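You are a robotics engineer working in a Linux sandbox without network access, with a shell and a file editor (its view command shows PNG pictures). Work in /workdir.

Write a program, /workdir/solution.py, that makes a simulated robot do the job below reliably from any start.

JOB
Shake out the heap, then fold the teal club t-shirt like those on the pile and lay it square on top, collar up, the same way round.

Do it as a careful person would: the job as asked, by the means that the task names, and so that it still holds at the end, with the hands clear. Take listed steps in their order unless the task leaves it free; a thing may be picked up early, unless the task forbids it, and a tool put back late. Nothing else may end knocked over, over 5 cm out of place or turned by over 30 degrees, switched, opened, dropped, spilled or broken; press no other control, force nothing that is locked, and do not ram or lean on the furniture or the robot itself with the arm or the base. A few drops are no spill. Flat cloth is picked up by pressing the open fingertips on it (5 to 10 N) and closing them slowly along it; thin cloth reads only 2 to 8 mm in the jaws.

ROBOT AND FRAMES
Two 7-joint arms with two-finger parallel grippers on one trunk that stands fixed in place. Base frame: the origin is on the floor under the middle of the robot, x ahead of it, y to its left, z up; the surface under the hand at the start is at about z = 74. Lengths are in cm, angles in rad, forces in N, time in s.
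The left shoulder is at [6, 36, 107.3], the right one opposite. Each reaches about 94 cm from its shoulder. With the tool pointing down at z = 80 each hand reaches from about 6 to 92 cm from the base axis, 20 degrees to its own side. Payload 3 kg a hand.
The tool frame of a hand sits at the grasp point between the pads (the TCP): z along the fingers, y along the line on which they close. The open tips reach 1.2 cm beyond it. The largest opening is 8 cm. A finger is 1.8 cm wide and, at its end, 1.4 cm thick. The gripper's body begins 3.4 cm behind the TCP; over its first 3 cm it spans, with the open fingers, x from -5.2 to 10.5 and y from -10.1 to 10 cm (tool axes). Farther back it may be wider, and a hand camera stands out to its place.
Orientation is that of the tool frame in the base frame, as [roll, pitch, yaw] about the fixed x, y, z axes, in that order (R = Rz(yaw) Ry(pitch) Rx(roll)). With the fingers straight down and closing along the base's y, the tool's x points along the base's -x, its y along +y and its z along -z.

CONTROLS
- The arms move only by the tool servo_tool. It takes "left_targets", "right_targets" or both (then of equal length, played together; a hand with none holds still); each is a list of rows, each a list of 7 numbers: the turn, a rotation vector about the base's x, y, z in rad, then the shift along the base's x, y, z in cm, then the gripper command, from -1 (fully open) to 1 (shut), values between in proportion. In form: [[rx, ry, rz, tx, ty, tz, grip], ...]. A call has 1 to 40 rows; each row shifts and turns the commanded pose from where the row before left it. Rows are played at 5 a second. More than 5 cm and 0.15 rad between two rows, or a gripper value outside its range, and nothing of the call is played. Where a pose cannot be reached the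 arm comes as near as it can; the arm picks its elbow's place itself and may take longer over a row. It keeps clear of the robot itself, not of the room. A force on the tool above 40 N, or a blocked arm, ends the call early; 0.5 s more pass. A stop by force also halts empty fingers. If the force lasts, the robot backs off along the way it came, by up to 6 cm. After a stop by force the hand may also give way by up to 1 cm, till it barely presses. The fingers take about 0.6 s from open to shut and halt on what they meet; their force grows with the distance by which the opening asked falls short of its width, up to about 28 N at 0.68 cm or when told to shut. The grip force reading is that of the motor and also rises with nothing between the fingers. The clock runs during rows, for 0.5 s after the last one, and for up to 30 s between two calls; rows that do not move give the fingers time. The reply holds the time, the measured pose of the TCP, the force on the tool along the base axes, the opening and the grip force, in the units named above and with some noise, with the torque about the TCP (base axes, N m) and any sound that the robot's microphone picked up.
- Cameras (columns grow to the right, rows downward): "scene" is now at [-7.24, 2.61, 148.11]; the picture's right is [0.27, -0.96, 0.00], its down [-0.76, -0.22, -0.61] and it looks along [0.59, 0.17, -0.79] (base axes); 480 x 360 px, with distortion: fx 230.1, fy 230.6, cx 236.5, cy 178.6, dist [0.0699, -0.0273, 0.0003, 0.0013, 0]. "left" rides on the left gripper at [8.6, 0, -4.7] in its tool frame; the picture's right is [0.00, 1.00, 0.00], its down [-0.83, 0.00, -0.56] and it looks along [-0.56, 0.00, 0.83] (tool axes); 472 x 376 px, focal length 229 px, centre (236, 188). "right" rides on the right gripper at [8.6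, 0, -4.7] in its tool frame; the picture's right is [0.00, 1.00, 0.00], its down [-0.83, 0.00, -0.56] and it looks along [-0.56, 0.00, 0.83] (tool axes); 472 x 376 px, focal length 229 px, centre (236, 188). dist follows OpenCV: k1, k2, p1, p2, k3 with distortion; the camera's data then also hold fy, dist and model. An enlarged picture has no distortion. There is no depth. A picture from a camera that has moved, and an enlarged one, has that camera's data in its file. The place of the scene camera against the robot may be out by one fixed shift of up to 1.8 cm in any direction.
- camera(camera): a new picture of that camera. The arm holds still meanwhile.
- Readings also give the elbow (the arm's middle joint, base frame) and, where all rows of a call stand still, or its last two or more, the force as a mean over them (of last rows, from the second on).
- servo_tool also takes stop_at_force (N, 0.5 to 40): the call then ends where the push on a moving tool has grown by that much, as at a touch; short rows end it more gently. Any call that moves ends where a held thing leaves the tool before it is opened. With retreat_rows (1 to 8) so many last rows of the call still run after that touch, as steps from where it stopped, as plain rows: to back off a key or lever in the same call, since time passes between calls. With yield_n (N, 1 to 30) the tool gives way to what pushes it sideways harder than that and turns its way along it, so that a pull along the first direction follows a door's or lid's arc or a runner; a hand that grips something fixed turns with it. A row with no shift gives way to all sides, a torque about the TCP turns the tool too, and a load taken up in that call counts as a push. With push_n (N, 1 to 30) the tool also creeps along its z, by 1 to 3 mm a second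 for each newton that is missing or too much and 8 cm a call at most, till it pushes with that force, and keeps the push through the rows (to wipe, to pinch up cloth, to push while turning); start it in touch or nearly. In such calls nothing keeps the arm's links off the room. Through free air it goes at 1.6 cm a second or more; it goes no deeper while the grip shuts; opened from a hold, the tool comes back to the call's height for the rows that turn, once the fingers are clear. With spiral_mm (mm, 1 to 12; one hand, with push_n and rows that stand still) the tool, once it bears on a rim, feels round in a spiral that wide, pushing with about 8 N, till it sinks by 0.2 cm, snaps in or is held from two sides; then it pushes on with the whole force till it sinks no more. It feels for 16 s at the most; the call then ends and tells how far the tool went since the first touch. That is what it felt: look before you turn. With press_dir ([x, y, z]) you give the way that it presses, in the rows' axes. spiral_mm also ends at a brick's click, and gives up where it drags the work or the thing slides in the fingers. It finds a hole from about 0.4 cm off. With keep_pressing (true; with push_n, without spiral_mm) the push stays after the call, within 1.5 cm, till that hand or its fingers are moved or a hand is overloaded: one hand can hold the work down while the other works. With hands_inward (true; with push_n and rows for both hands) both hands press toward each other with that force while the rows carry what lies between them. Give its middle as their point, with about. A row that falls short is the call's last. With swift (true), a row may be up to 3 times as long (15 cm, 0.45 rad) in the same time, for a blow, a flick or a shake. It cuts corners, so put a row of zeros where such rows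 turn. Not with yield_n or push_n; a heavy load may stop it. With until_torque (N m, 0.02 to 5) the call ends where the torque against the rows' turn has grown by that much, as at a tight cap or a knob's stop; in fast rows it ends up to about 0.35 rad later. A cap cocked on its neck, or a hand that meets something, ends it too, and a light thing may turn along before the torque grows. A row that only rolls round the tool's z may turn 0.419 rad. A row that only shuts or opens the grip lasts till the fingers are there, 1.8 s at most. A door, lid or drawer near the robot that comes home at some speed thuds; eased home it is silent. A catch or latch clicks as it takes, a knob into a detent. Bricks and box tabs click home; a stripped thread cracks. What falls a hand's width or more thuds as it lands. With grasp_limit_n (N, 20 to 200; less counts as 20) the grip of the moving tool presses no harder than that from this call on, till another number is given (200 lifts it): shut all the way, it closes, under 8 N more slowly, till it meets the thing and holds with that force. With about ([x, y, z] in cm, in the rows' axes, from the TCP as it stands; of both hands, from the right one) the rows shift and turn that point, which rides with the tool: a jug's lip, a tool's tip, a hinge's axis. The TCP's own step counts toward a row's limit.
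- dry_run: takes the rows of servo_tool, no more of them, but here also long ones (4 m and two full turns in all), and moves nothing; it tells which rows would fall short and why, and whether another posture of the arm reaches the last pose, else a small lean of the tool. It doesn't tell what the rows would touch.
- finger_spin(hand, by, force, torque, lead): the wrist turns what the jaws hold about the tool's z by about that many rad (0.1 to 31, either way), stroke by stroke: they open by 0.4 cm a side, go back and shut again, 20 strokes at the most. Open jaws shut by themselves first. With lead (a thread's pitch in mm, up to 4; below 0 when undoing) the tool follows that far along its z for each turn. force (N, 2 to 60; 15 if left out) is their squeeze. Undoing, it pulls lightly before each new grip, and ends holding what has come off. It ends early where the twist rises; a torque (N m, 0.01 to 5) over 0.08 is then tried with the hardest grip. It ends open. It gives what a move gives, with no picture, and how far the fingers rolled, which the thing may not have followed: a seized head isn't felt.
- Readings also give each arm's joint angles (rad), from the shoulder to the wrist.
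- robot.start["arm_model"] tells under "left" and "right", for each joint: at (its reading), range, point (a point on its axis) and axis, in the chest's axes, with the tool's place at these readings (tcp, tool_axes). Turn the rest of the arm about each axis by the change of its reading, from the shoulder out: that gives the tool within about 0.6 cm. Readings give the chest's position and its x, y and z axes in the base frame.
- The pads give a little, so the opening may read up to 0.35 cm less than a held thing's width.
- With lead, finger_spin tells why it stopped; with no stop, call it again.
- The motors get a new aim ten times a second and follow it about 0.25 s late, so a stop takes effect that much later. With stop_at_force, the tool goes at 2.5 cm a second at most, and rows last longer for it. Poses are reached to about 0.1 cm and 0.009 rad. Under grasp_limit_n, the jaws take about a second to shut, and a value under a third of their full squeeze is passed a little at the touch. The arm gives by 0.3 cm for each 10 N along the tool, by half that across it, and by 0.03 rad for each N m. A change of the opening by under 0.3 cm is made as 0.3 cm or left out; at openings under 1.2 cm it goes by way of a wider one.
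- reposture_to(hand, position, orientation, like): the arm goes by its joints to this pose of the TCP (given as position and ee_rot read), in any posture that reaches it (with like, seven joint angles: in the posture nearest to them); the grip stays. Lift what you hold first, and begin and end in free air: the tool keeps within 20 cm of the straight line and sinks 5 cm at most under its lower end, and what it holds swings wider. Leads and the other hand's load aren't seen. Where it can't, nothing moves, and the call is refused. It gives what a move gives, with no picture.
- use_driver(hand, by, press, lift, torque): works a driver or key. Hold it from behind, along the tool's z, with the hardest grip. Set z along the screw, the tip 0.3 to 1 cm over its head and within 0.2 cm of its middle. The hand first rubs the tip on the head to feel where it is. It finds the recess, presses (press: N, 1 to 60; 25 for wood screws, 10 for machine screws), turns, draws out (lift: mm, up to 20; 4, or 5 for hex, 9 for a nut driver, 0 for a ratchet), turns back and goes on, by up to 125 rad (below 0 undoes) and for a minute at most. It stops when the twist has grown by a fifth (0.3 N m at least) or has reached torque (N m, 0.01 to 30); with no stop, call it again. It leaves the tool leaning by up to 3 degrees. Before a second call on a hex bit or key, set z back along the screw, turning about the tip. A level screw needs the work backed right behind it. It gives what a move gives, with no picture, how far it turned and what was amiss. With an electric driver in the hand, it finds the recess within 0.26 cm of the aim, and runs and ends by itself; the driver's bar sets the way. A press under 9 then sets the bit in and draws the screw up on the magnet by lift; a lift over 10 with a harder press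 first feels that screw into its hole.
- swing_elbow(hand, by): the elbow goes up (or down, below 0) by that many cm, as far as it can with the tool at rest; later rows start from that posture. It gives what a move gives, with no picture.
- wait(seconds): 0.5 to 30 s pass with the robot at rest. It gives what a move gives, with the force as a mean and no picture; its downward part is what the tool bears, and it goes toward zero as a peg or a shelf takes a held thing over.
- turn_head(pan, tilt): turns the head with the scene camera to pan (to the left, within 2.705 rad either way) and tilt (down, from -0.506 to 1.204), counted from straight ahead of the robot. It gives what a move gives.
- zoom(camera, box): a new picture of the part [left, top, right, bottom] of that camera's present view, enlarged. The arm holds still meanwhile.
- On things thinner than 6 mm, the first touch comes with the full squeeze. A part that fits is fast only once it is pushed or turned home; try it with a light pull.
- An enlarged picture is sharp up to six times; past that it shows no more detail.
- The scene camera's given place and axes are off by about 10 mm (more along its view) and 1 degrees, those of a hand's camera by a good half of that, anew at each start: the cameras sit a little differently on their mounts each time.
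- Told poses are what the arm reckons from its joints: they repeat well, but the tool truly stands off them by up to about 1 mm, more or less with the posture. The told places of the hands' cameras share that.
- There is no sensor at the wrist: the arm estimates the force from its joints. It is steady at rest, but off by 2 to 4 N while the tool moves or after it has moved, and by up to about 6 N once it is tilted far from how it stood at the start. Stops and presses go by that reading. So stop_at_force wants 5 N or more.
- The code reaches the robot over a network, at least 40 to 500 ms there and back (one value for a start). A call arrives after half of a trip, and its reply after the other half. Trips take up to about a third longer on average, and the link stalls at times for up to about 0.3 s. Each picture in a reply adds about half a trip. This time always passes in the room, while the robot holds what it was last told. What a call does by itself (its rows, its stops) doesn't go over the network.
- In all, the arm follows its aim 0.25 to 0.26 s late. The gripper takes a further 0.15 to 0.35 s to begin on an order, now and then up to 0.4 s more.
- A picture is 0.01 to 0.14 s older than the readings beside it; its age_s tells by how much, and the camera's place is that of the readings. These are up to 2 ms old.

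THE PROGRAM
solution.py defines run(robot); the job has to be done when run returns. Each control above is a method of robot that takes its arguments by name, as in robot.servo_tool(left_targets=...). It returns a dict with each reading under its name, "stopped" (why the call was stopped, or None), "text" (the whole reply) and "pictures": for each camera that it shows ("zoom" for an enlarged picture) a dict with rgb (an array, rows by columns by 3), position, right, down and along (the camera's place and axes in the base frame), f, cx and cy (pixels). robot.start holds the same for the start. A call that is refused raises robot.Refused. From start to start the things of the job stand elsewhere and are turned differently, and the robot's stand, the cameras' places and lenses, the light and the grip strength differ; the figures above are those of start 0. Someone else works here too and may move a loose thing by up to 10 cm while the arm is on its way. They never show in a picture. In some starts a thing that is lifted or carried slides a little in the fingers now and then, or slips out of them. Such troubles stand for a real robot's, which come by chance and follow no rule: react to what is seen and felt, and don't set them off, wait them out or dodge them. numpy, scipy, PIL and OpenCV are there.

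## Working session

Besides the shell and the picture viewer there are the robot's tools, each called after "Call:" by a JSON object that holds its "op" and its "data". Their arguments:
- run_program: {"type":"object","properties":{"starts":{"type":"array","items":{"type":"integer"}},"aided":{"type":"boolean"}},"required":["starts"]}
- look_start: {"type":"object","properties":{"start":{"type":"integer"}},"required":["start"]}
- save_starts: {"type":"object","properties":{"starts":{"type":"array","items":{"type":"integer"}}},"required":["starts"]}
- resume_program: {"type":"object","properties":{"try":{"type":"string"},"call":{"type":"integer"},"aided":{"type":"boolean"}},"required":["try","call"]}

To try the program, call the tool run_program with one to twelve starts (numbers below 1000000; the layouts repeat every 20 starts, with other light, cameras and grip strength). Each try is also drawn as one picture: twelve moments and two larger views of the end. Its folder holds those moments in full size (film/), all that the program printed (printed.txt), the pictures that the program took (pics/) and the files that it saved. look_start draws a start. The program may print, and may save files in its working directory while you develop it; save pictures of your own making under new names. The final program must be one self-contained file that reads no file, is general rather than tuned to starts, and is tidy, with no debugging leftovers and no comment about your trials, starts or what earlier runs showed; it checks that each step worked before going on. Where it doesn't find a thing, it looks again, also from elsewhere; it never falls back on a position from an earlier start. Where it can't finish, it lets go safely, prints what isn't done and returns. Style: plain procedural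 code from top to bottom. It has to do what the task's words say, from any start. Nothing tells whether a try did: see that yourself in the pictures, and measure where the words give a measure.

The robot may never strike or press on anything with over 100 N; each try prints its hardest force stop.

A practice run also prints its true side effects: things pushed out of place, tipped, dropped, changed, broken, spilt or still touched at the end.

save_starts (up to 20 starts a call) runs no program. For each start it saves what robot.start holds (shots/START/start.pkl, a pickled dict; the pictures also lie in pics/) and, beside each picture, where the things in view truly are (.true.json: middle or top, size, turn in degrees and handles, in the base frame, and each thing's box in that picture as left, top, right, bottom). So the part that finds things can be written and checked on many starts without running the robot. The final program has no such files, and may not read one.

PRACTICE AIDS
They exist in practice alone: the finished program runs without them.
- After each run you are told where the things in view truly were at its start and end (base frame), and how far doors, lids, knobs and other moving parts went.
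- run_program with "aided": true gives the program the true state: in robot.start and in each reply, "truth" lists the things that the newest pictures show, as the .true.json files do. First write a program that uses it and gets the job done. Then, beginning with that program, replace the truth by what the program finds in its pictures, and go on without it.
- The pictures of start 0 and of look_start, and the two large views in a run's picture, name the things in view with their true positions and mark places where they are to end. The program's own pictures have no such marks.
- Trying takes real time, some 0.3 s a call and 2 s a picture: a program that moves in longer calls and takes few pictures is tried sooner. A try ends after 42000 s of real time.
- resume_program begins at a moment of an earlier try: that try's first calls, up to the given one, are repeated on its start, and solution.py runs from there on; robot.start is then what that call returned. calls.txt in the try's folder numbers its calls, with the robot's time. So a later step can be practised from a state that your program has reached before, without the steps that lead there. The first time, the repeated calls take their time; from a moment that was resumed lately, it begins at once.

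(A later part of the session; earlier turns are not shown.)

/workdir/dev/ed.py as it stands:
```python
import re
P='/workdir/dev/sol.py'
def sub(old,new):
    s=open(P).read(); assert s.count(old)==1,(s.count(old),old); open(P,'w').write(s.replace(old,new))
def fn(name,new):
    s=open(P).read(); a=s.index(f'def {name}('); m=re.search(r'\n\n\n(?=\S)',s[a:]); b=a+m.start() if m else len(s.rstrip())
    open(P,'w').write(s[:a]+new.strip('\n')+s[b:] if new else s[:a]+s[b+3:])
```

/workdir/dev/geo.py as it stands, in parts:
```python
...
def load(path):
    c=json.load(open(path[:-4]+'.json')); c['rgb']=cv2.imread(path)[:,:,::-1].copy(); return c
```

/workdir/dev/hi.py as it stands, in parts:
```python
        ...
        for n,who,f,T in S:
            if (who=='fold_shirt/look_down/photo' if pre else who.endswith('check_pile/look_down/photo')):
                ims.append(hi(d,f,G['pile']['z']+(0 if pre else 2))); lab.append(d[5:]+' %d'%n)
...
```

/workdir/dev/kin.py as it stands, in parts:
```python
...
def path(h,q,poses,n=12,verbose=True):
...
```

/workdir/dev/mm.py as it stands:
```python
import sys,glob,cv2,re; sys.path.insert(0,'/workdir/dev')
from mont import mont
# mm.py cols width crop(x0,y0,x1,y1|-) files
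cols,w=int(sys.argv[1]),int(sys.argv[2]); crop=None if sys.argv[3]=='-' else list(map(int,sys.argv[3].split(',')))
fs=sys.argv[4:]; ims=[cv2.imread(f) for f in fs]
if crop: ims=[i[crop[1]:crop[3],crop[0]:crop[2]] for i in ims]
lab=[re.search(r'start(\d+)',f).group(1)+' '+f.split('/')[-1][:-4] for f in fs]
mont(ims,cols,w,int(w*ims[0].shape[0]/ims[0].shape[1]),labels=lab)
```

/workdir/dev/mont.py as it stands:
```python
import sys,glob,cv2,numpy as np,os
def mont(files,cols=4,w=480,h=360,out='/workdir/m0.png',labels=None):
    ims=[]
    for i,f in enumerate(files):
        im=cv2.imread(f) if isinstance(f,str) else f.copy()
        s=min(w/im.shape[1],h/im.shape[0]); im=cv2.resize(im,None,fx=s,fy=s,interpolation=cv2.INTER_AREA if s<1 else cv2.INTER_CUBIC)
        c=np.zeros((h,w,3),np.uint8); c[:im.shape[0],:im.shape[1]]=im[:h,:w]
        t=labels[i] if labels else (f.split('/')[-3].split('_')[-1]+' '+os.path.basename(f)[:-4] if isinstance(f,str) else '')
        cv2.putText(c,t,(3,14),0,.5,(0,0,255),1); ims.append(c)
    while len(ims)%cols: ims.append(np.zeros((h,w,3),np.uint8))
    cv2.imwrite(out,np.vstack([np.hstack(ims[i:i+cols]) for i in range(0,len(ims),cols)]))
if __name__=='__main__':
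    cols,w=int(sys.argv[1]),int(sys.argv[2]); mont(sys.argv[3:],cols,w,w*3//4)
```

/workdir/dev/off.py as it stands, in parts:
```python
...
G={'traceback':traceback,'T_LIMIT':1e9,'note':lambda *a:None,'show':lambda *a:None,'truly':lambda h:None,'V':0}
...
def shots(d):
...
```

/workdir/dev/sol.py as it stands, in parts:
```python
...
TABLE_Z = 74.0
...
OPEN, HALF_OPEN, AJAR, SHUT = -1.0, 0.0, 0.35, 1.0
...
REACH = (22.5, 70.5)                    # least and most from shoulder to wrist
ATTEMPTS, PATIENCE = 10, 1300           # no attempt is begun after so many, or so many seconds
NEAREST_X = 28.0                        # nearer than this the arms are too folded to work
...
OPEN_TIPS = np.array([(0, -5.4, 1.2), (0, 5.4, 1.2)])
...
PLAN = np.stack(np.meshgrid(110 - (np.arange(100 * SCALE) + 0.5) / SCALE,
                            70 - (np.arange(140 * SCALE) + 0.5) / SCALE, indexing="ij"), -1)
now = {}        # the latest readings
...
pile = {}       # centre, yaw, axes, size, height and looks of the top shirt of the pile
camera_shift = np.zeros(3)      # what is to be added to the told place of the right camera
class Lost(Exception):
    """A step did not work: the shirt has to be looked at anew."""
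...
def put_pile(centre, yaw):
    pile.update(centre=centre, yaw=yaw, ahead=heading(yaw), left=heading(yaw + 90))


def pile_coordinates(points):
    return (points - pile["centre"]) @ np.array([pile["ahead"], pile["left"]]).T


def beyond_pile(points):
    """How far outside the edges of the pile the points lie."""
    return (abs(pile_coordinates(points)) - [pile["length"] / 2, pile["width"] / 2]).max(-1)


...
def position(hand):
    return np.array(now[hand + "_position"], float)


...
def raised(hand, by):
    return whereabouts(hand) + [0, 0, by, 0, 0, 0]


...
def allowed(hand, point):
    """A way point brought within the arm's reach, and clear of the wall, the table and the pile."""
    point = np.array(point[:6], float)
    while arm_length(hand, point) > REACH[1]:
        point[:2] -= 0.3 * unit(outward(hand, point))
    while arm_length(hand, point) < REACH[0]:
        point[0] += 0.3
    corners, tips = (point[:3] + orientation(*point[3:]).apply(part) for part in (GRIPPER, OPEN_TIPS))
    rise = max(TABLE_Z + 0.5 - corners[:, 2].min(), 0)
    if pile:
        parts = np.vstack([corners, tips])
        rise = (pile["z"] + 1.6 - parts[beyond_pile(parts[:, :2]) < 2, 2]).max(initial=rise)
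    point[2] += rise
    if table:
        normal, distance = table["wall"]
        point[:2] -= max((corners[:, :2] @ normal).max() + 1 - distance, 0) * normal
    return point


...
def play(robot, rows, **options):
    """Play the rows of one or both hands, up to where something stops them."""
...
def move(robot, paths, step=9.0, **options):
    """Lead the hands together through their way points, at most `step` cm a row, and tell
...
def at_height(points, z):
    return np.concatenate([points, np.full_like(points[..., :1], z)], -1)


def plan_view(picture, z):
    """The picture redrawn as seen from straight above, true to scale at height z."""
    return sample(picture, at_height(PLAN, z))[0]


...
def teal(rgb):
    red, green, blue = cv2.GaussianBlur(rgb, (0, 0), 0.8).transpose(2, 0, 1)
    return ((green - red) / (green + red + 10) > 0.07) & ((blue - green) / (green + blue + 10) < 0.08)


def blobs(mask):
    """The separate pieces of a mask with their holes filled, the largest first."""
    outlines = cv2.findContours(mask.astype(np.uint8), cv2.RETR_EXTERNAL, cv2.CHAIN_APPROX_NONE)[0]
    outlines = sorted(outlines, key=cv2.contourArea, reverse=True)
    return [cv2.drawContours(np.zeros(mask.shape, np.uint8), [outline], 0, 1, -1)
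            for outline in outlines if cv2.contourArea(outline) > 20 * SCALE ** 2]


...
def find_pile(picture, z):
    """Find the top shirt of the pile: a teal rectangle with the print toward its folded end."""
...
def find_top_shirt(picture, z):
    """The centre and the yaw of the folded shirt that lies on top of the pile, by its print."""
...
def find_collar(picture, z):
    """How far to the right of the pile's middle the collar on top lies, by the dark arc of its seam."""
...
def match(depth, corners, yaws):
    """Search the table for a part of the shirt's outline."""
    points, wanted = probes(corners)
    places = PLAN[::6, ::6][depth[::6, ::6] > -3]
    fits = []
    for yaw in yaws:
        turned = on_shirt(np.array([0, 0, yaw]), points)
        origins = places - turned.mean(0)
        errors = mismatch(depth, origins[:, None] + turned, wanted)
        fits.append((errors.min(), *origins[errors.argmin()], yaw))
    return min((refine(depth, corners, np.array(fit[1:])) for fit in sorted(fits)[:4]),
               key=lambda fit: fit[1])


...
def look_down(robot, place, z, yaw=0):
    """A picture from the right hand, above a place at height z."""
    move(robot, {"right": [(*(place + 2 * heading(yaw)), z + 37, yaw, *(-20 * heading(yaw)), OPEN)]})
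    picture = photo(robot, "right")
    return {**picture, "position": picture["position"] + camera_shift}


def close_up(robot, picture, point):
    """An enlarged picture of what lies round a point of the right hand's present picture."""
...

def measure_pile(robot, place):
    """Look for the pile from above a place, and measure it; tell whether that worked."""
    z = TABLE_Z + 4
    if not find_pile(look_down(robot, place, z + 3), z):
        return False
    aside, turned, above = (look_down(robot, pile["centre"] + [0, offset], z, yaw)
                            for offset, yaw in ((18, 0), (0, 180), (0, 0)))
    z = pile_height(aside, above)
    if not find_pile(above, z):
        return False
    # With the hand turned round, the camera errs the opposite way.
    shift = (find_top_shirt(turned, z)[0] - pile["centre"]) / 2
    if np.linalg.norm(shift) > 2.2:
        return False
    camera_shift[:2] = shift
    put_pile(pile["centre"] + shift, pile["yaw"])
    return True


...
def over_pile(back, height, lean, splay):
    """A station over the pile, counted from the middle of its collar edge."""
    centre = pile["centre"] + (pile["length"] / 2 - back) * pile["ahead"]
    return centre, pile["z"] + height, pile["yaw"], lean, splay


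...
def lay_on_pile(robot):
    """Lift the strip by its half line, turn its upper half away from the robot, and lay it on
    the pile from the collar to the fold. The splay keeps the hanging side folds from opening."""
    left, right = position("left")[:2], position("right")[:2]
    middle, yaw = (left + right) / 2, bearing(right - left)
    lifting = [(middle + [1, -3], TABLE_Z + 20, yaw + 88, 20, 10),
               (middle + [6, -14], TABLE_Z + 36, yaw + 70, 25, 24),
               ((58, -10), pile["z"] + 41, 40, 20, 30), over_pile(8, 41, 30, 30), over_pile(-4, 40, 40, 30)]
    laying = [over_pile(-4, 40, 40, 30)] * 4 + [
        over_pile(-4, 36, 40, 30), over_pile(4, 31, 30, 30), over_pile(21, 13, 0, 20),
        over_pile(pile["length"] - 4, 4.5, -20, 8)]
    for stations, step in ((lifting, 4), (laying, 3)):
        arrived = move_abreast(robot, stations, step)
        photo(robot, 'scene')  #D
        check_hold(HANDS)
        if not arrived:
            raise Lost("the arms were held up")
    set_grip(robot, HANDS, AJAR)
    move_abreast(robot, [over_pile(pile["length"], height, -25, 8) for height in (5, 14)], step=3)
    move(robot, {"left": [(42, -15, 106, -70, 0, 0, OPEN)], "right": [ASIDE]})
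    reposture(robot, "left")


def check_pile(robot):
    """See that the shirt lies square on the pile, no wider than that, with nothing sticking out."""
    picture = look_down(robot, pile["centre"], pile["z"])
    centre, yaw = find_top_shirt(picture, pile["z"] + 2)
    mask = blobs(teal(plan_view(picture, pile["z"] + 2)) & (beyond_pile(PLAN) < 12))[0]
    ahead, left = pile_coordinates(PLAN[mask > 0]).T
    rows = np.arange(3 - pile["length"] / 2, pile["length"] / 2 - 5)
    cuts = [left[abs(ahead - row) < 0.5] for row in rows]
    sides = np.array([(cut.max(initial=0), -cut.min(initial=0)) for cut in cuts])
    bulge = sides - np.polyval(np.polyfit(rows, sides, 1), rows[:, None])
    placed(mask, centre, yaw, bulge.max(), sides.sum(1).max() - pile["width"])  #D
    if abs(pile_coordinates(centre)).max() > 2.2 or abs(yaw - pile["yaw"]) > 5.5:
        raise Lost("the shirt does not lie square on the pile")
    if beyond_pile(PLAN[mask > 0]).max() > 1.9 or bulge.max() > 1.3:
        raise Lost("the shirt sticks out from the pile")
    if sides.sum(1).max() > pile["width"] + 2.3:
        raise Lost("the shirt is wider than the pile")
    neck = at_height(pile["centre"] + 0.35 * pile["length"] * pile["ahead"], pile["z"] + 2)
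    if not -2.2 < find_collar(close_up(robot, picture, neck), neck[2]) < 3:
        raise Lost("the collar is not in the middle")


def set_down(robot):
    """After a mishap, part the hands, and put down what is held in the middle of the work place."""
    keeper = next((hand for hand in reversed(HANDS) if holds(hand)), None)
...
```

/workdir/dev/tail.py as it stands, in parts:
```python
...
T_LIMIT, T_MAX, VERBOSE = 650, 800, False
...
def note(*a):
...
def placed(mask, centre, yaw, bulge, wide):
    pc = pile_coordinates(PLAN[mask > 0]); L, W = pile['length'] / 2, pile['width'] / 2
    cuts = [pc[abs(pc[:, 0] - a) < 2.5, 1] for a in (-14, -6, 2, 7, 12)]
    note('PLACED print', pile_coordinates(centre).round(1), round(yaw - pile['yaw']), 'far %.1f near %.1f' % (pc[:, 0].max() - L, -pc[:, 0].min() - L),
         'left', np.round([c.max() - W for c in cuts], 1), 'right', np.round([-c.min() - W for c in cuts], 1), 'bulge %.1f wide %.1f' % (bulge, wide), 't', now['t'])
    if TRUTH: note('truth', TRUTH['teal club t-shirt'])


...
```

```bash
cd /workdir; python3 dev/mm.py 5 380 - runs/028_start*/d*_sleeve.png; cat dev/story.py
```

```text
import re,sys
for d in sys.argv[1:]:
    print('==',d); t=0; out=[]
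    for l in open(d+'/log.txt'):
        m=re.match(r'\[(\d+)\] .* t ([\d.]+)(.*)',l)
        if m:
            t=float(m.group(2)); n=m.group(1)
            if m.group(3).strip() and 'stretch' not in l: out.append('STOP[%s]'%n+m.group(3)[8:70])
        if not l.startswith('  # '): continue
        l=l[4:].strip(); w=l.split()
        def near(a):
            a=eval(a)
            if not a: return '?'
            i=a.index(min(a)); return ['h0','h1','s0','s1','nk'][i]+':%d'%a[i]
        if w[0]=='hang': out.append('hang%s %.0f %s'%(w[1][0].upper(),float(w[2]),near(l.split('true')[1])))
        elif w[0]=='holds': out.append('<'+' '.join(near(a) for a in re.findall(r'\[.*?\]',l))+'>')
        elif w[0]=='stretch': out.append('span'+w[3])
        elif w[0]=='far': out.append('far%.0f/%.0f'%(float(w[1]),float(w[2])))
        elif w[0]=='diagonal': out.append('diag[%s] %s/%s\n   %.0fs'%(n,w[1],w[2],t))
        elif w[0]=='pinch': out.append((w[1][-6:]+':'+','.join(re.findall(r'\], ([-\d.]+)\)',l))) if w[1]!='out' else l)
        elif w[0]=='flat': out.append('FLAT[%s] %s %s p%.0f'%(n,w[1],w[2],float(w[-1])))
        elif w[0] in('LOST','SHORT','refused'): out.append('[%s]'%n+l[:230]+'\n  ')
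        elif w[0] in ('PLACED','DONE','strip'): out.append(w[0])
    print('   '+' '.join(out))
```

View /workdir/m0.png

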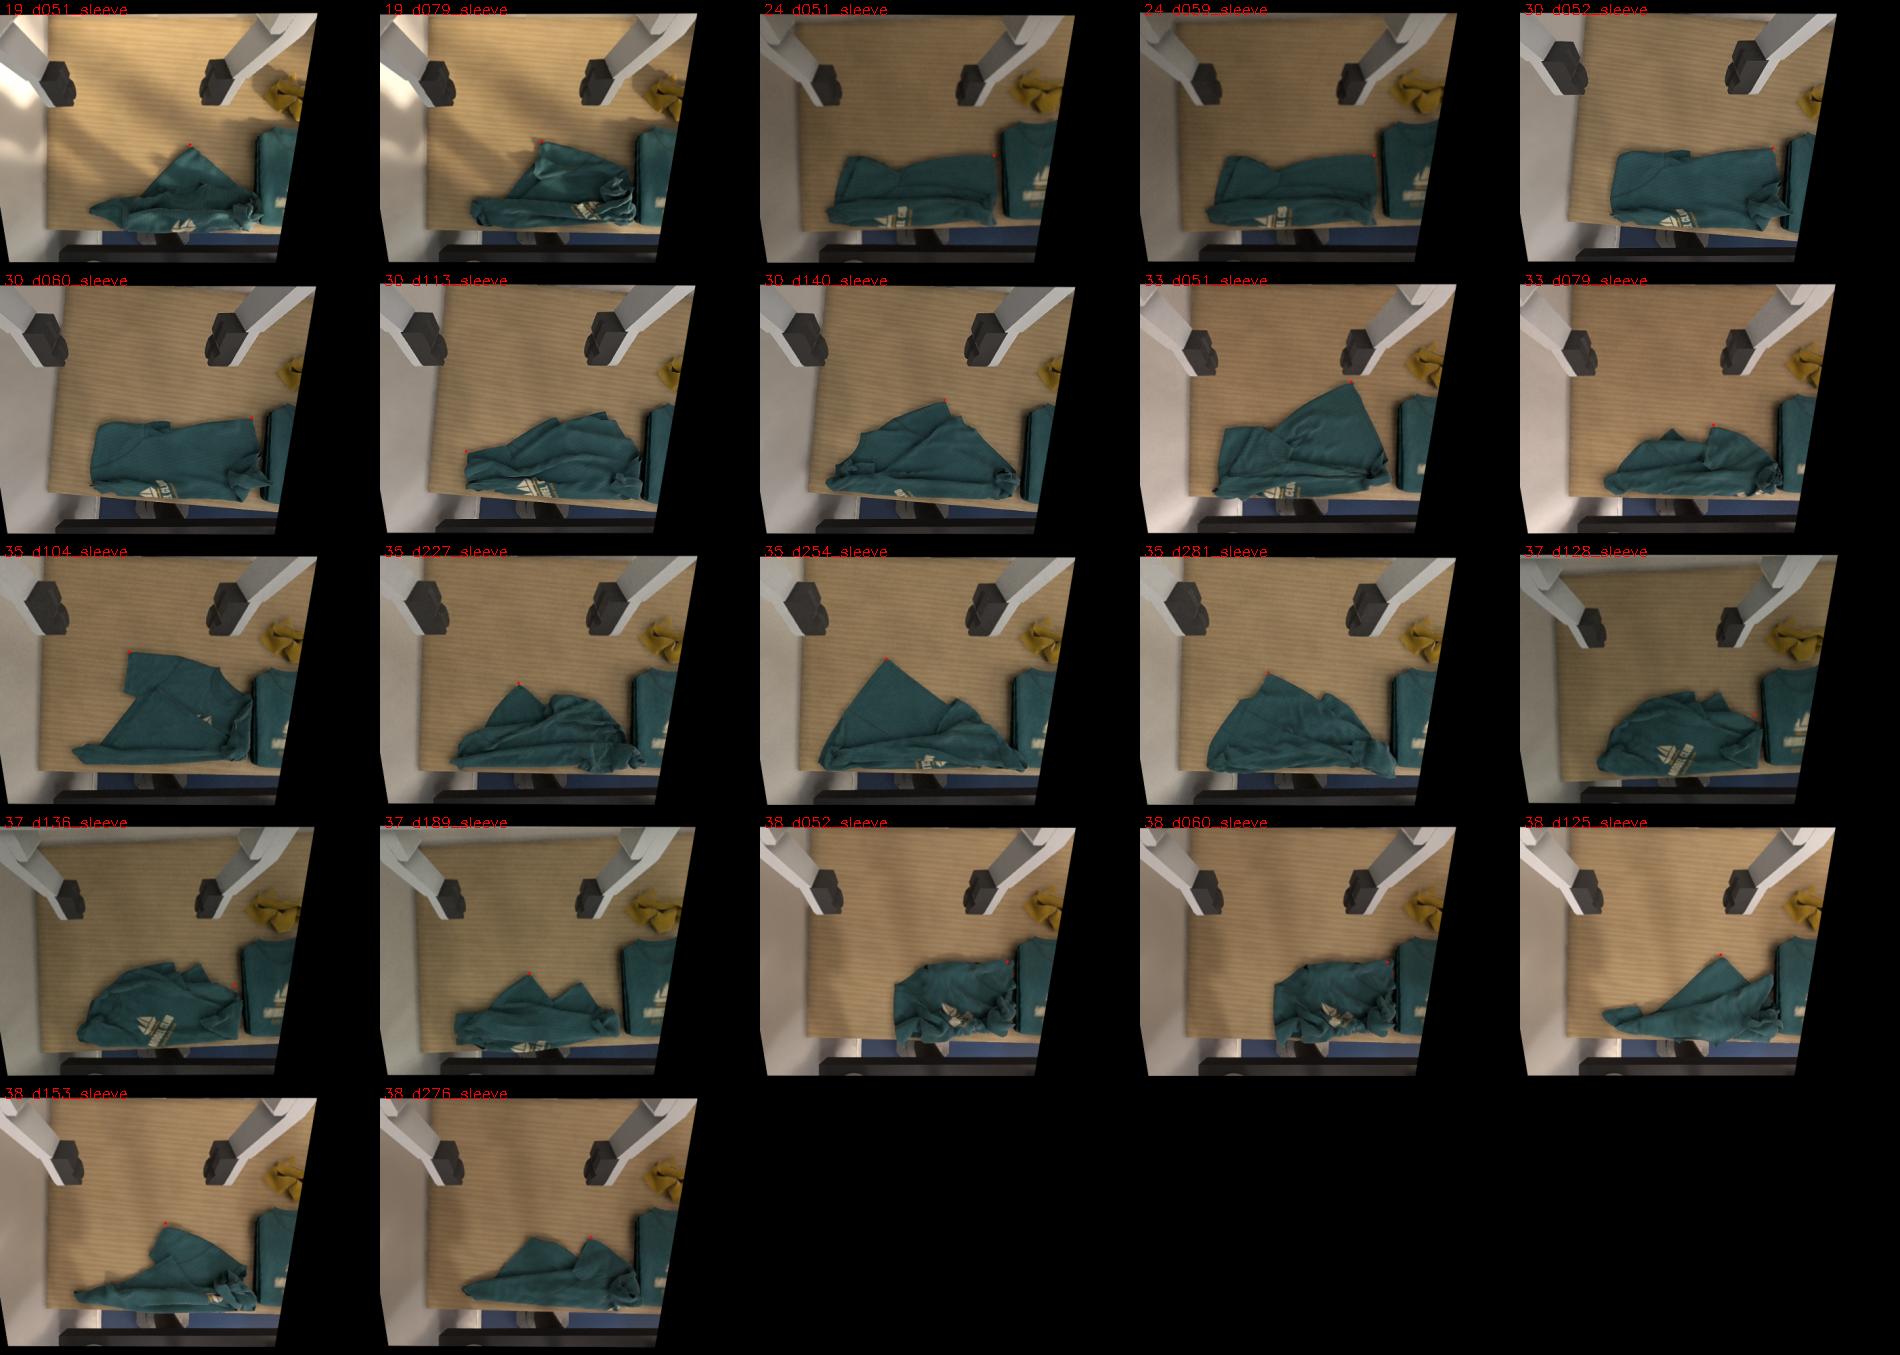

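```bash
cd /workdir; python3 dev/story.py runs/028_start{19,24,30,32,33,35,37,38} | cut -c1-330
```

```text
== runs/028_start19
   hangR 40 h1:19 ke_tip:0.4 hangL 77 s1:3 ke_tip:0.49 span76.8 <s1:3 h1:3> far25/15 diag[46] 1.07/17.7
   82s corner:0.33 hangL 77 h0:4 ke_tip:0.43 span77.6 <h0:4 s0:1> far28/20 diag[74] 1.21/39.2
   138s corner:0.36 hangL 77 s1:3 ke_tip:0.76 span72.6 <s1:2 h1:3> far44/21 diag[101] 0.55/12.1
   192s oulder:0.33 span62.0 <s0:17 h1:4> FLAT[113] 0.45 0.34 p0 layers:0.36,0.36 FLAT[123] 0.33 0.18 p108 layers:0.33,0.36 strip layers:0.73,0.73 PLACED DONE DONE
== runs/028_start24
   hangR 40 h1:20 ke_tip:0.7 hangL 67 nk:2 ke_tip:0.46 span66.2 <nk:3 h1:5> far23/47 diag[46] 0.94/34.0
   81s corner:0.0 corner:0.0 [66]LOST the sleeve could not be pinched t 112.0
   middle:0.54 hangR 54 h1:24 ke_tip:0.38 hangL 77 s1:2 ke_tip:0.32 span84.4 <s1:2 h1:2> far36/28 diag[106] 0.46/10.5
   200s oulder:0.32 span62.9 <s0:17 h1:3> FLAT[119] 0.38 0.12 p0 layers:0.41,0.35 FLAT[129] 0.34 0.14 p112 layers:0.38,0.35 strip layers:0.76,0.7 PLACED DONE DONE
== runs/028_start30
   hangR 41 h1:20 ke_tip:0.53 hangL 71 nk:2 ke_tip:0.43 span70.5 span73.8 <nk:6 h0:5> far28/48 diag[47] 1.07/29.1
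   106s corner:0.0 corner:0.0 [67]LOST the sleeve could not be pinched t 149.7
   middle:0.67 hangR 40 h1:22 ke_tip:0.6 hangL 72 nk:5 ke_tip:0.29 span78.8 <nk:6 h0:2> far30/27 diag[107] 1.2/28.4
   250s corner:0.38 hangL 77 s0:3 ke_tip:0.36 span75.7 <s0:3 h0:2> far33/21 diag[135] 1.13/9.3
   316s corner:0.36 hangL 77 s1:3 ke_tip:0.24 span71.8 span77.5 <s1:3 h1:3> far43/26 diag[163] 0.21/6.5
   382s oulder:0.34 span61.8 <s0:16 h1:4> FLAT[175] 0.29 0.24 p0 layers:0.34,0.36 FLAT[185] 0.21 0.13 p108 layers:0.36,0.43 strip layers:0.77,0.77 PLACED DONE DONE
== runs/028_start32
   hangR 38 h1:23 ke_tip:0.38 hangL 74 s1:2 ke_tip:0.38 span85.0 <s1:2 h1:1> far49/28 diag[46] 0.41/6.2
   114s oulder:0.34 span63.5 <s0:16 h1:1> FLAT[58] 0.49 0.18 p0 layers:0.38,0.34 FLAT[69] 0.61 0.12 p101 layers:0.32,0.35 strip layers:0.66,0.7 PLACED [100]LOST the shirt does not lie square on the pile t 289.6
   m_pile:0.35 hangR 66 nk:12 ke_tip:0.22 hangL 77 h1:5 ke_tip:0.51 span80.8 <h1:4 s1:2> STOP[138] in row 13 (left hand): the held thing left the tool; the comm [138]LOST the shirt slipped from a hand t 394.7
   hangR 41 h0:34 ke_tip:0.5 hangL 71 s1:2 ke_tip:0.42 span82.5 <s1:2 h1:1> far48/20 diag[187] 0.2/5.3
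   529s oulder:0.38 span62.6 <s0:16 h1:1> FLAT[199] 0.54 0.11 p0 layers:0.38,0.35 FLAT[210] 0.67 0.08 p102 layers:0.34,0.34 strip layers:0.67,0.74 PLACED [241]LOST the shirt does not lie square on the pile t 704.4
   STOP[252] in row 6 (right hand): the held thing left the tool; the comm m_pile:0.66
== runs/028_start33
   hangR 40 h1:18 ke_tip:0.62 hangL 65 nk:2 ke_tip:0.44 span69.7 <nk:2 h1:10> far41/16 diag[46] 0.97/22.6
   88s corner:0.23 hangL 70 h0:15 ke_tip:0.33 span75.8 <h0:15 nk:14> far24/36 diag[74] 1.5/38.8
   150s corner:0.34 hangL 75 s1:2 ke_tip:0.33 span81.0 <s1:3 h1:1> far45/23 diag[102] 0.39/4.8
   218s oulder:0.35 span65.3 <s0:16 h1:1> FLAT[114] 0.46 0.06 p0 layers:0.35,0.35 FLAT[124] 0.47 0.14 p117 layers:0.42,0.34 strip layers:0.57,0.55 PLACED DONE DONE
== runs/028_start35
   hangR 38 h0:28 ke_tip:0.47 hangL 67 s0:2 ke_tip:0.47 span78.4 <s0:2 h0:2> far45/24 diag[46] 0.36/9.1
   90s oulder:0.39 span61.0 <s1:16 h0:2> FLAT[58] 0.63 3.0 p111 [58]LOST the shirt does not lie flat t 124.9
   middle:0.55 hangR 41 nk:25 ke_tip:0.44 hangL 71 h0:2 ke_tip:0.49 span81.6 <h0:2 s0:2> far47/27 diag[99] 1.53/26.2
   218s corner:0.36 hangL 72 s1:3 ke_tip:0.57 span75.2 <s1:3 h1:1> far50/25 diag[126] 0.21/4.7
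   276s oulder:0.34 span64.5 <s0:18 h1:1> FLAT[138] 0.4 0.06 p0 layers:0.36,0.39 FLAT[149] 0.27 0.12 p116 layers:0.39,0.34 strip layers:0.73,0.73 PLACED [180]LOST the shirt sticks out from the pile t 422.3
   m_pile:0.34 hangR 70 nk:19 ke_tip:0.44 hangL 63 h1:13 ke_tip:0.42 span72.3 <h1:17 s1:14> far33/28 diag[222] 1.3/6.4
   513s corner:0.26 hangL 72 h1:21 ke_tip:0.39 span72.1 <h1:22 nk:2> far44/12 diag[249] 0.8/18.4
   570s corner:0.26 hangL 69 h0:18 ke_tip:0.99 span69.2 <h0:16 s0:3> far38/17 diag[276] 1.28/8.1
   624s corner:0.29 hangL 70 h1:12
== runs/028_start37
   hangR 38 h1:18 ke_tip:0.38 hangL 71 s1:2 ke_tip:0.47 span79.5 <s1:2 h1:1> far48/26 diag[46] 0.28/5.7
   94s oulder:0.32 span62.4 <s0:18 h1:1> FLAT[58] 0.49 0.09 p0 layers:0.4,0.7 FLAT[69] 0.42 0.11 p99 layers:0.76,0.7 STOP[74] in row 5 (left hand): the held thing left the tool; the comma [74]SHORT {'l': ([57.0, 48.0, 98.0], [58.0, 47.0, 134.0]), 'r': ([58.0, -12.0, 98.0], [58.0, -12.0, 134.0])} stopped in row 5 (left hand): the
   [74]LOST the shirt slipped from a hand t 176.2
   hangR 61 h1:29 ke_tip:0.43 hangL 75 nk:13 ke_tip:0.27 span78.0 <nk:15 h1:6> far29/36 diag[123] 1.36/9.9
   285s corner:0.0 corner:0.0 [143]LOST the sleeve could not be pinched t 321.5
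   middle:0.79 hangR 49 h1:3 ke_tip:0.7 hangL 68 nk:1 ke_tip:0.43 span75.2 <nk:1 h1:3> far24/24 diag[183] 1.39/10.2
   406s corner:0.4 hangL 76 s0:3 ke_tip:0.56 span75.8 <s0:3 h0:1> far43/29 diag[211] 0.38/8.5
   460s oulder:0.36 span59.1 span59.5 <s1:17 h0:1> FLAT[224] 0.58 0.22 p101 layers:0.32,0.36 FLAT[235] 0.59 0.11 p0 layers:0.43,0.81 FLAT[245] 0.76 0.13 p105 layers:0.36,0.41 strip [262]LOST the sides are not folded evenly t 595.1
   middle:0.52 hangR 50 h1:22 ke_tip:0.67 hangL 66 nk:6 ke_tip:0.41 span75.4 <nk:9 h0:2> far38/15
== runs/028_start38
   hangR 38 h1:18 ke_tip:0.47 hangL 77 s1:1 ke_tip:0.62 span72.5 span73.8 <s1:1 h1:9> far28/40 diag[47] 0.77/28.7
   89s corner:0.0 corner:0.0 [67]LOST the sleeve could not be pinched t 122.3
   middle:0.82 hangR 38 nk:10 ke_tip:0.47 hangL 75 s1:1 ke_tip:0.35 span81.4 <s1:1 h1:2> far28/18 diag[120] 1.08/14.8
   243s corner:0.55 hangL 77 h0:3 ke_tip:0.82 span74.1 <h0:3 s0:1> far29/19 diag[148] 1.45/24.7
   300s corner:0.74 hangL 71 s1:1 ke_tip:0.55 span74.3 <s1:1 h1:1> far43/22 diag[175] 0.41/6.9
   363s oulder:0.35 span62.0 <s0:16 h1:1> FLAT[187] 0.42 0.09 p0 layers:0.39,0.43 FLAT[197] 0.35 0.07 p116 layers:0.43,0.35 strip layers:0.7,0.78 PLACED [229]LOST the shirt sticks out from the pile t 509.6
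   m_pile:0.31 hangR 75 nk:21 ke_tip:0.47 hangL 66 h0:15 ke_tip:0.82 span74.6 <h0:18 nk:11> far26/31 diag[271] 1.48/37.7
   605s corner:0.35 hangL 72 s1:2 ke_tip:0.35 span75.9
```

```bash
cd /workdir; python3 dev/story.py runs/028_start{21,22,28,34} runs/026_start* | grep -o "middle.*\|^   hang.*\|==.*" | cut -c1-200
```

```text
== runs/028_start21
   hangR 38 h0:29 ke_tip:0.45 hangL 68 s0:2 ke_tip:0.53 span79.1 <s0:2 h0:1> far43/25 diag[46] 0.23/7.5
== runs/028_start22
   hangR 40 h1:25 ke_tip:0.43 hangL 77 s1:2 ke_tip:0.72 span80.9 <s1:2 h1:2> far38/30 diag[46] 0.21/11.4
== runs/028_start28
   hangR 38 h1:18 ke_tip:0.48 hangL 75 s1:1 ke_tip:0.48 span76.5 span79.4 <s1:1 h1:3> far40/29 diag[47] 0.23/9.6
== runs/028_start34
   hangR 38 h1:24 ke_tip:0.41 hangL 77 s1:1 ke_tip:0.26 span81.2 <s1:1 h1:2> far44/25 diag[46] 0.24/6.5
== runs/026_start17
   hangR 38 h1:20 ke_tip:0.48 hangL 66 s1:2 ke_tip:0.3 span77.4 span77.4 <s1:2 h1:2> far44/24 diag[47] 0.24/5.0
== runs/026_start20
   hangR 38 h1:21 ke_tip:0.4 hangL 74 s1:2 ke_tip:0.04 ke_tip:0.24 span84.1 <s1:2 h1:4> far46/27 diag[50] 0.3/5.9
== runs/026_start23
   hangR 38 h1:20 ke_tip:0.54 hangL 66 s0:1 ke_tip:0.0 ke_tip:0.68 span68.5 span70.7 <s0:2 h0:8> far41/24 diag[51] 0.24/14.6
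middle:0.36 hangL 53 nk:19 ke_tip:0.1 hangR 77 nk:86 ke_tip:0.61 span89.0 span89.0 <nk:6 nk:87> far47/15 diag[105] 1.7/53.8
   hangL 67 s0:9 ke_tip:0.31 hangR 74 h0:2 ke_tip:0.46 span76.0 span79.0 <s0:10 h0:2> far35/21 diag[154] 1.1/9.7
== runs/026_start25
   hangR 38 h1:25 ke_tip:0.48 hangL 77 s1:2 ke_tip:0.71 span74.1 <s1:2 h1:12> far31/36 diag[46] 0.78/23.5
== runs/026_start26
   hangR 38 h1:18 ke_tip:0.51 hangL 71 s1:1 ke_tip:0.41 span79.9 <s1:1 h1:2> far46/27 diag[46] 0.25/7.1
== runs/026_start27
   hangR 42 h0:30 ke_tip:0.44 hangL 77 s1:2 ke_tip:0.32 span80.7 span83.1 <s1:3 h1:0> far44/28 diag[47] 0.31/7.5
== runs/026_start31
   hangR 38 h1:23 ke_tip:0.38 hangL 77 s1:1 ke_tip:0.38 span80.4 <s1:2 h1:3> far45/27 diag[46] 0.28/7.4
== runs/026_start33
   hangR 40 h1:19 ke_tip:0.69 hangL 68 s0:2 ke_tip:0.36 span79.9 <s0:2 h0:1> far42/20 diag[46] 0.28/4.5
== runs/026_start36
   hangR 39 h1:28 ke_tip:0.5 hangL 77 s0:1 ke_tip:0.46 span83.0 <s0:2 h0:2> far36/30 diag[46] 0.3/12.2
== runs/026_start38
   hangR 38 h1:17 ke_tip:0.47 hangL 77 s1:1 ke_tip:0.7 span77.2 span80.3 <s1:1 h1:1> far43/27 diag[47] 0.19/8.8
== runs/026_start39
   hangR 38 h1:16 ke_tip:0.52 hangL 76 s0:3 ke_tip:0.34 span81.3 <s0:3 h0:3> far45/21 diag[46] 0.19/4.6
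== runs/026_start9
   hangR 40 h1:19 ke_tip:0.49 hangL 77 s1:2 ke_tip:0.37 span74.9 <s1:2 h1:3> far37/29 diag[46] 0.54/13.3
```

```bash
cd /workdir; python3 dev/mm.py 3 560 - runs/028_start35/d0{47,59}*.png runs/028_start37/d2{25,36,46,63}*.png; grep -v TRUE runs/028_start32/log.txt | tail -42 | cut -c1-190
```

```text
     r [ 48. -30. 118.] w 8.0 F [1.4, 0.1, 1.2] elb [ 11. -15. 131.] q [-1.47 -0.82  1.13  1.91  0.56  1.96 -0.48]
[247] reposture_to set_down/withdraw/reposture rows 0 real 3 t 716.9 
     l [ 50.  18. 120.] w 8.0 F [-0.4, 0.6, 0.6] elb [ 14.  33. 139.] q [0.15 0.01 0.18 1.69 0.13 1.86 0.34]
     r [ 48. -30. 118.] w 8.0 F [1.7, 1.0, 0.1] elb [  8. -36. 140.] q [ 0.14 -0.2  -0.01  1.97  0.04  1.72  0.13]
[248] camera fold_shirt/pick_up/overview/photo rows 0 real 1 t None 
  # spread 0
[249] servo_tool pick_up/grab_from_pile rows 7 real 2 t 720.1 
     l [ 55.1  36.  108. ] w 8.0 F [-1.4, 1.2, 0.1] elb [  9.  36. 140.] q [ 0.07 -0.18 -0.06  2.24 -0.01  1.08 -1.56]
     r [ 48. -30. 118.] w 8.0 F [2.2, 0.0, -0.2] elb [  8. -36. 140.] q [ 0.14 -0.2  -0.01  1.97  0.04  1.72  0.12]
[250] servo_tool grab_from_pile/pinch rows 9 real 10 t 722.8 
     l [ 55.  36. 108.] w 8.0 F [-1.8, 0.1, 1.6] elb [  9.  36. 140.] q [ 0.07 -0.18 -0.06  2.24 -0.02  1.08 -1.56]
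     r [ 54.2 -29.5  80.8] w 4.99 F [1.3, -0.2, 4.4] elb [ 24. -33. 134.] q [ 0.17  0.34 -0.03  2.43  0.03  0.37 -0.94]
[251] servo_tool pick_up/grab_from_pile/pinch rows 4 real 27 t 724.6 
     l [ 55.  36. 108.] w 8.0 F [-1.7, 0.3, 1.6] elb [  9.  36. 140.] q [ 0.07 -0.18 -0.06  2.24 -0.02  1.08 -1.56]
     r [ 54.2 -29.5  80.7] w 4.99 F [2.2, -0.6, 5.5] elb [ 24. -33. 134.] q [ 0.17  0.34 -0.03  2.44  0.03  0.36 -0.94]
[252] servo_tool pick_up/grab_from_pile/pinch rows 8 real 58 t 728.2 stopped in row 6 (right hand): the held thing left the tool; the commanded pose is now the measured one
     l [ 55.  36. 108.] w 8.0 F [-1.7, 0.1, 1.4] elb [  9.  36. 140.] q [ 0.07 -0.18 -0.06  2.24 -0.02  1.08 -1.56]
     r [ 54.2 -29.5  80.5] w 1.86 F [0.7, 0.2, 4.5] elb [ 24. -33. 134.] q [ 0.17  0.35 -0.03  2.43  0.03  0.36 -0.94]
[253] servo_tool grab_from_pile/pinch/set_grip rows 1 real 32 t 730.0 
     l [ 55.  36. 108.] w 8.0 F [-1.8, 0.1, 1.5] elb [  9.  36. 140.] q [ 0.07 -0.18 -0.06  2.24 -0.02  1.08 -1.56]
     r [ 54.2 -29.5  80.5] w 0.66 F [1.2, -0.3, 5.4] elb [ 24. -33. 134.] q [ 0.16  0.35 -0.03  2.43  0.03  0.36 -0.94]
  # pinch grab_from_pile {'r': ([54.2, -29.5, 80.5], 0.66)} [(80.69, 5.5)] 5.4 
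[254] servo_tool pick_up/grab_from_pile rows 8 real 43 t 732.5 
     l [ 55.1  36.  108. ] w 8.0 F [-1.0, 0.5, 0.2] elb [  9.  36. 140.] q [ 0.07 -0.18 -0.06  2.24 -0.02  1.08 -1.56]
     r [ 54.1 -23.5 112.7] w 0.62 F [1.0, 0.0, -1.3] elb [  7. -36. 140.] q [ 0.23 -0.22  0.03  2.18  0.    1.12 -1.32]
[255] servo_tool take_lowest/hang rows 9 real 41 t 735.8 
     l [ 55.  36. 108.] w 8.0 F [0.0, 1.3, 0.6] elb [  9.  36. 140.] q [ 0.07 -0.18 -0.06  2.25 -0.02  1.08 -1.56]
     r [ 47.1  15.  161. ] w 0.53 F [-0.2, -0.6, -0.5] elb [ 16. -26. 137.] q [ 0.57  0.19  0.42  0.87 -0.13  1.02 -0.64]
[256] servo_tool take_lowest/hang/shake rows 8 real 58 t 740.8 
     l [ 55.  36. 108.] w 8.0 F [-0.3, -1.4, 0.3] elb [  9.  36. 140.] q [ 0.07 -0.18 -0.06  2.25 -0.02  1.08 -1.56]
     r [ 47.1  15.  160.9] w 0.53 F [-1.1, -1.0, 0.0] elb [ 16. -26. 137.] q [ 0.54  0.19  0.46  0.88 -0.14  1.01 -0.63]
  # )
         ^^^^^^^^^^^
  File "solution.py", line 204, in play
    stopped = act(robot.servo_tool, **targets, **options)["stopped"]
              ~~~^^^^^^^^^^^^^^^^^^^^^^^^^^^^^^^^^^^^^^^^
  File "solution.py", line 125, in act
    if (now.get('t') or 0) > T_LIMIT: raise RuntimeError('time limit')  #D
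                                      ^^^^^^^^^^^^^^^^^^^^^^^^^^^^^^^^
RuntimeError: time limit

  # calls 256 sim 740.8 real 9470
```

View /workdir/m0.png

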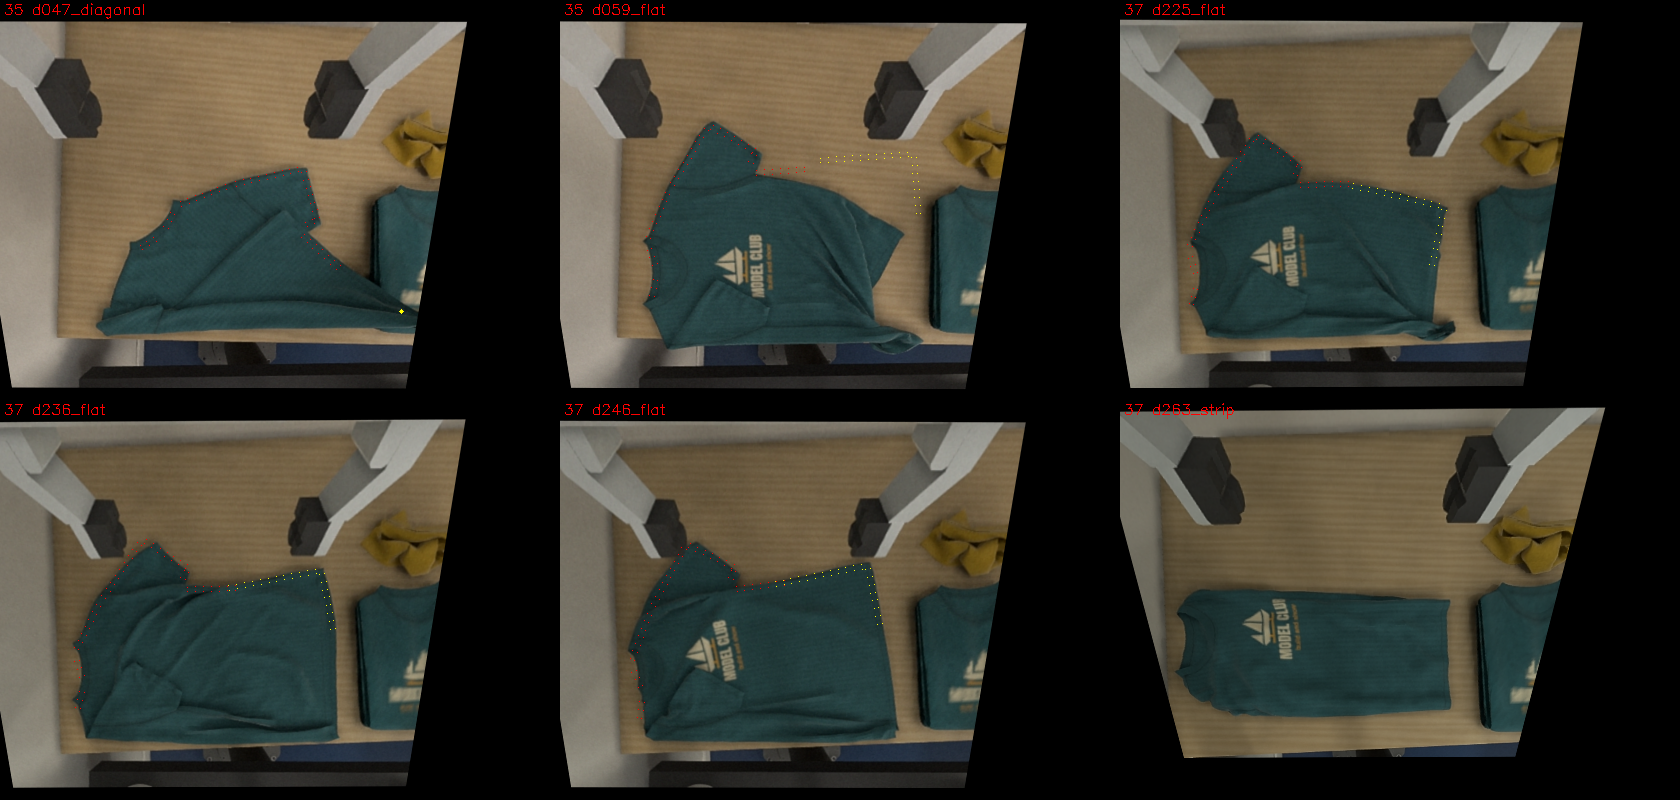

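```bash
cd /workdir; python3 - <<'E'
import sys; sys.path.insert(0,'dev')
from ed import *
sub('''def measure_pile(robot, place):''','''def feel_pile(robot):
    """Touch the top of the pile lightly and note its height; tell whether it was met."""
    above = (*pile["centre"], pile["z"] + 3.8, pile["yaw"], 0, 0)
    move(robot, {"right": [np.add(above, [0, 0, 4, 0, 0, 0]), above, above]}, step=5)
    play(robot, {"right": [[0, 0, 0, 0, 0, -0.12, OPEN]] * 40}, stop_at_force=6)
    met, top = bool(now["stopped"]), position("right")[2] - OPEN_TIPS[0, 2]
    note('DONE feel' if VERBOSE else 'feel', round(pile['z'], 1), round(top, 2), now['right_ft_force'], now['stopped'])  #D
    move(robot, {"right": [raised("right", 25)]})
    if met:
        camera_shift[2] += top - pile["z"]
        pile["z"] = top
    return met


def measure_pile(robot, place):''')
sub('''    camera_shift[:2] = shift
    put_pile(pile["centre"] + shift, pile["yaw"])
    return True
''','''    camera_shift[:2] = shift
    put_pile(pile["centre"] + shift, pile["yaw"])
    return feel_pile(robot)
''')
sub('''    z = TABLE_Z + 4
    if not find_pile(look_down''','''    z, camera_shift[:] = TABLE_Z + 4, 0
    if not find_pile(look_down''')
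sub('camera_shift[2] += top','camera_shift[2] = top')
sub('(pile["z"] + 1.6 - parts','(pile["z"] + 1 - parts')
sub('''    places = PLAN[::6, ::6][depth[::6, ::6] > -3]
''','''    places = PLAN[::6, ::6][depth[::6, ::6] > -3]
    places = places[beyond_pile(places) > min(15, np.median(beyond_pile(places)))]
''')
sub('''"""Search the table for a part of the shirt's outline."""''','''"""Search the table for a part of the shirt's outline, away from the pile."""''')
sub('over_pile(4, 31, 30, 30), over_pile(21, 13, 0, 20)','over_pile(4, 31, 30, 30), over_pile(21, 14, 0, 20)')
sub('ATTEMPTS, PATIENCE = 10, 1300 ','ATTEMPTS, PATIENCE = 14, 1900 ')
fn('check_pile','''
def check_pile(robot):
    """See that the shirt lies square on the pile, no wider than that, with nothing sticking out
    and its collar in the middle. The more time is left to fold it again, the less is let pass."""
    z, leeway = pile["z"] + 1.7, 0.7 * min(now["t"] / PATIENCE, 1)
    picture = look_down(robot, pile["centre"], pile["z"])
    centre, yaw = find_top_shirt(picture, z)
    mask = blobs(teal(plan_view(picture, z)) & (beyond_pile(PLAN) < 12))[0]
    ahead, left = pile_coordinates(PLAN[mask > 0]).T
    rows = np.arange(3 - pile["length"] / 2, pile["length"] / 2 - 5)
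    cuts = [left[abs(ahead - row) < 0.5] for row in rows]
    sides = np.array([(cut.max(initial=0), -cut.min(initial=0)) for cut in cuts])
    bulge = sides - np.polyval(np.polyfit(rows, sides, 1), rows[:, None])
    placed(mask, centre, yaw, bulge.max(), sides.sum(1).max() - pile["width"])  #D
    if (abs(pile_coordinates(centre)) > [2.2, 3.2]).any() or abs(yaw - pile["yaw"]) > 5.5:
        raise Lost("the shirt does not lie square on the pile")
    if beyond_pile(PLAN[mask > 0]).max() > 1.6 + leeway or bulge.max() > 1.3:
        raise Lost("the shirt sticks out from the pile")
    if sides.sum(1).max() > pile["width"] + 2 + leeway:
        raise Lost("the shirt is wider than the pile")
    neck = at_height(pile["centre"] + 0.35 * pile["length"] * pile["ahead"], z)
    if not -2.2 < find_collar(close_up(robot, picture, neck), z) < 3:
        raise Lost("the collar is not in the middle")
''')
E
cat > dev/t_low.py <<'E'
from off import *
for d in sorted(glob.glob('runs/02[368]_start*')):
    for n,who,f,T in list(shots(d)):
        if 'turn_print_up/overview' in who:
            rgb,mask=G['find_shirt'](geo.load(f)); depth=G['depth_map'](mask)
            pose=G['match'](depth,G['OUTLINE'],range(-28,29,4))[0]
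            u,ue=G['refine'](depth,G['UPPER'],pose); l,le=G['refine'](depth,G['LOWER'],pose); m,me=G['match'](depth,G['LOWER'],range(-44,29,4))
            h=lambda p:G['on_shirt'](p,G['HEM_CORNER'])
            dd=np.linalg.norm(h(l)-h(m))
            if dd>0.5 or le>0.5: print(d,n,'%.2f %.2f %.2f'%(ue,le,me),'yaw %.0f %.0f %.0f'%(u[2],l[2],m[2]),'d %.1f'%dd,'true %.1f'%np.linalg.norm(T[:2,:2]-h(m),axis=1).min(),'from upper %.1f'%np.linalg.norm(h(u)-h(m)))
E
python3 dev/t_low.py; cat dev/t_sl.py
```

```text
runs/023_start1 59 0.52 0.80 0.99 yaw 2 -15 -14 d 4.5 true 7.8 from upper 10.6
runs/023_start1 168 0.53 0.56 0.36 yaw 3 -12 58 d 55.2 true 54.2 from upper 53.4
runs/023_start15 60 0.57 0.12 1.10 yaw 1 -18 -13 d 15.7 true 15.7 from upper 17.3
runs/023_start16 60 0.40 0.36 1.05 yaw 1 -12 -7 d 8.1 true 7.5 from upper 9.4
runs/023_start2 59 0.50 0.14 0.53 yaw 7 -1 63 d 53.8 true 53.4 from upper 53.6
runs/023_start9 111 0.30 0.36 0.31 yaw -4 3 47 d 47.3 true 49.9 from upper 52.1
runs/026_start17 60 0.43 0.13 0.34 yaw 5 -2 63 d 53.6 true 53.0 from upper 53.9
runs/026_start23 64 0.71 3.00 0.89 yaw -4 -4 -30 d 23.8 true 14.5 from upper 22.8
runs/026_start23 195 0.41 0.60 0.61 yaw 1 -14 -14 d 0.2 true 6.1 from upper 8.3
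runs/026_start23 206 0.34 0.14 0.18 yaw 2 -5 56 d 53.6 true 54.5 from upper 53.5
runs/026_start31 184 0.48 0.44 0.23 yaw 3 -11 57 d 53.3 true 54.0 from upper 52.8
runs/026_start31 194 0.31 0.09 0.18 yaw 4 -2 59 d 53.9 true 53.3 from upper 53.1
runs/026_start36 59 0.57 0.68 0.68 yaw 2 -13 -13 d 0.0 true 8.7 from upper 9.3
runs/026_start36 69 0.24 0.18 0.16 yaw 3 -0 56 d 53.4 true 52.9 from upper 52.7
runs/026_start39 59 0.40 0.28 0.28 yaw 10 4 2 d 1.0 true 0.7 from upper 4.4
runs/026_start9 60 0.59 0.11 1.10 yaw 3 -6 -4 d 7.2 true 6.5 from upper 9.0
runs/026_start9 70 0.24 0.14 0.17 yaw 2 -3 54 d 52.9 true 52.9 from upper 52.5
runs/028_start19 114 0.45 0.34 0.26 yaw -3 -10 53 d 53.3 true 54.3 from upper 53.8
runs/028_start21 59 0.50 0.13 1.10 yaw 2 -14 -12 d 9.4 true 9.6 from upper 11.9
runs/028_start24 120 0.38 0.12 1.09 yaw 8 -5 1 d 15.7 true 15.9 from upper 16.8
runs/028_start35 59 0.63 3.00 0.14 yaw 5 5 -29 d 20.5 true 0.9 from upper 18.5
from off import *
for d in sorted(glob.glob('runs/02[0-3]_start*')):
    try: S=list(shots(d))
    except Exception as e: continue
    k=0
    for n,who,f,T in S:
        if 'take_sleeve' in who and k<3:
            k+=1
            rgb,mask=G['find_shirt'](geo.load(f)); depth=G['depth_map'](mask); fits=[]
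            for side, yaws in ((1, range(-70, 61, 8)), (-1, range(130, 261, 8))):
                pose, error = G['match'](depth, (G['SLEEVE'] * [side, 1])[::side], yaws)
                tip=G['on_shirt'](pose,G['SLEEVE_TIP']*[side,1]); fits.append((round(error,2),tip.round().tolist(),np.linalg.norm(T[2:4,:2]-tip,axis=1).min().round() ))
            print(d[5:],n,who.split('/')[0],min(fits))
```

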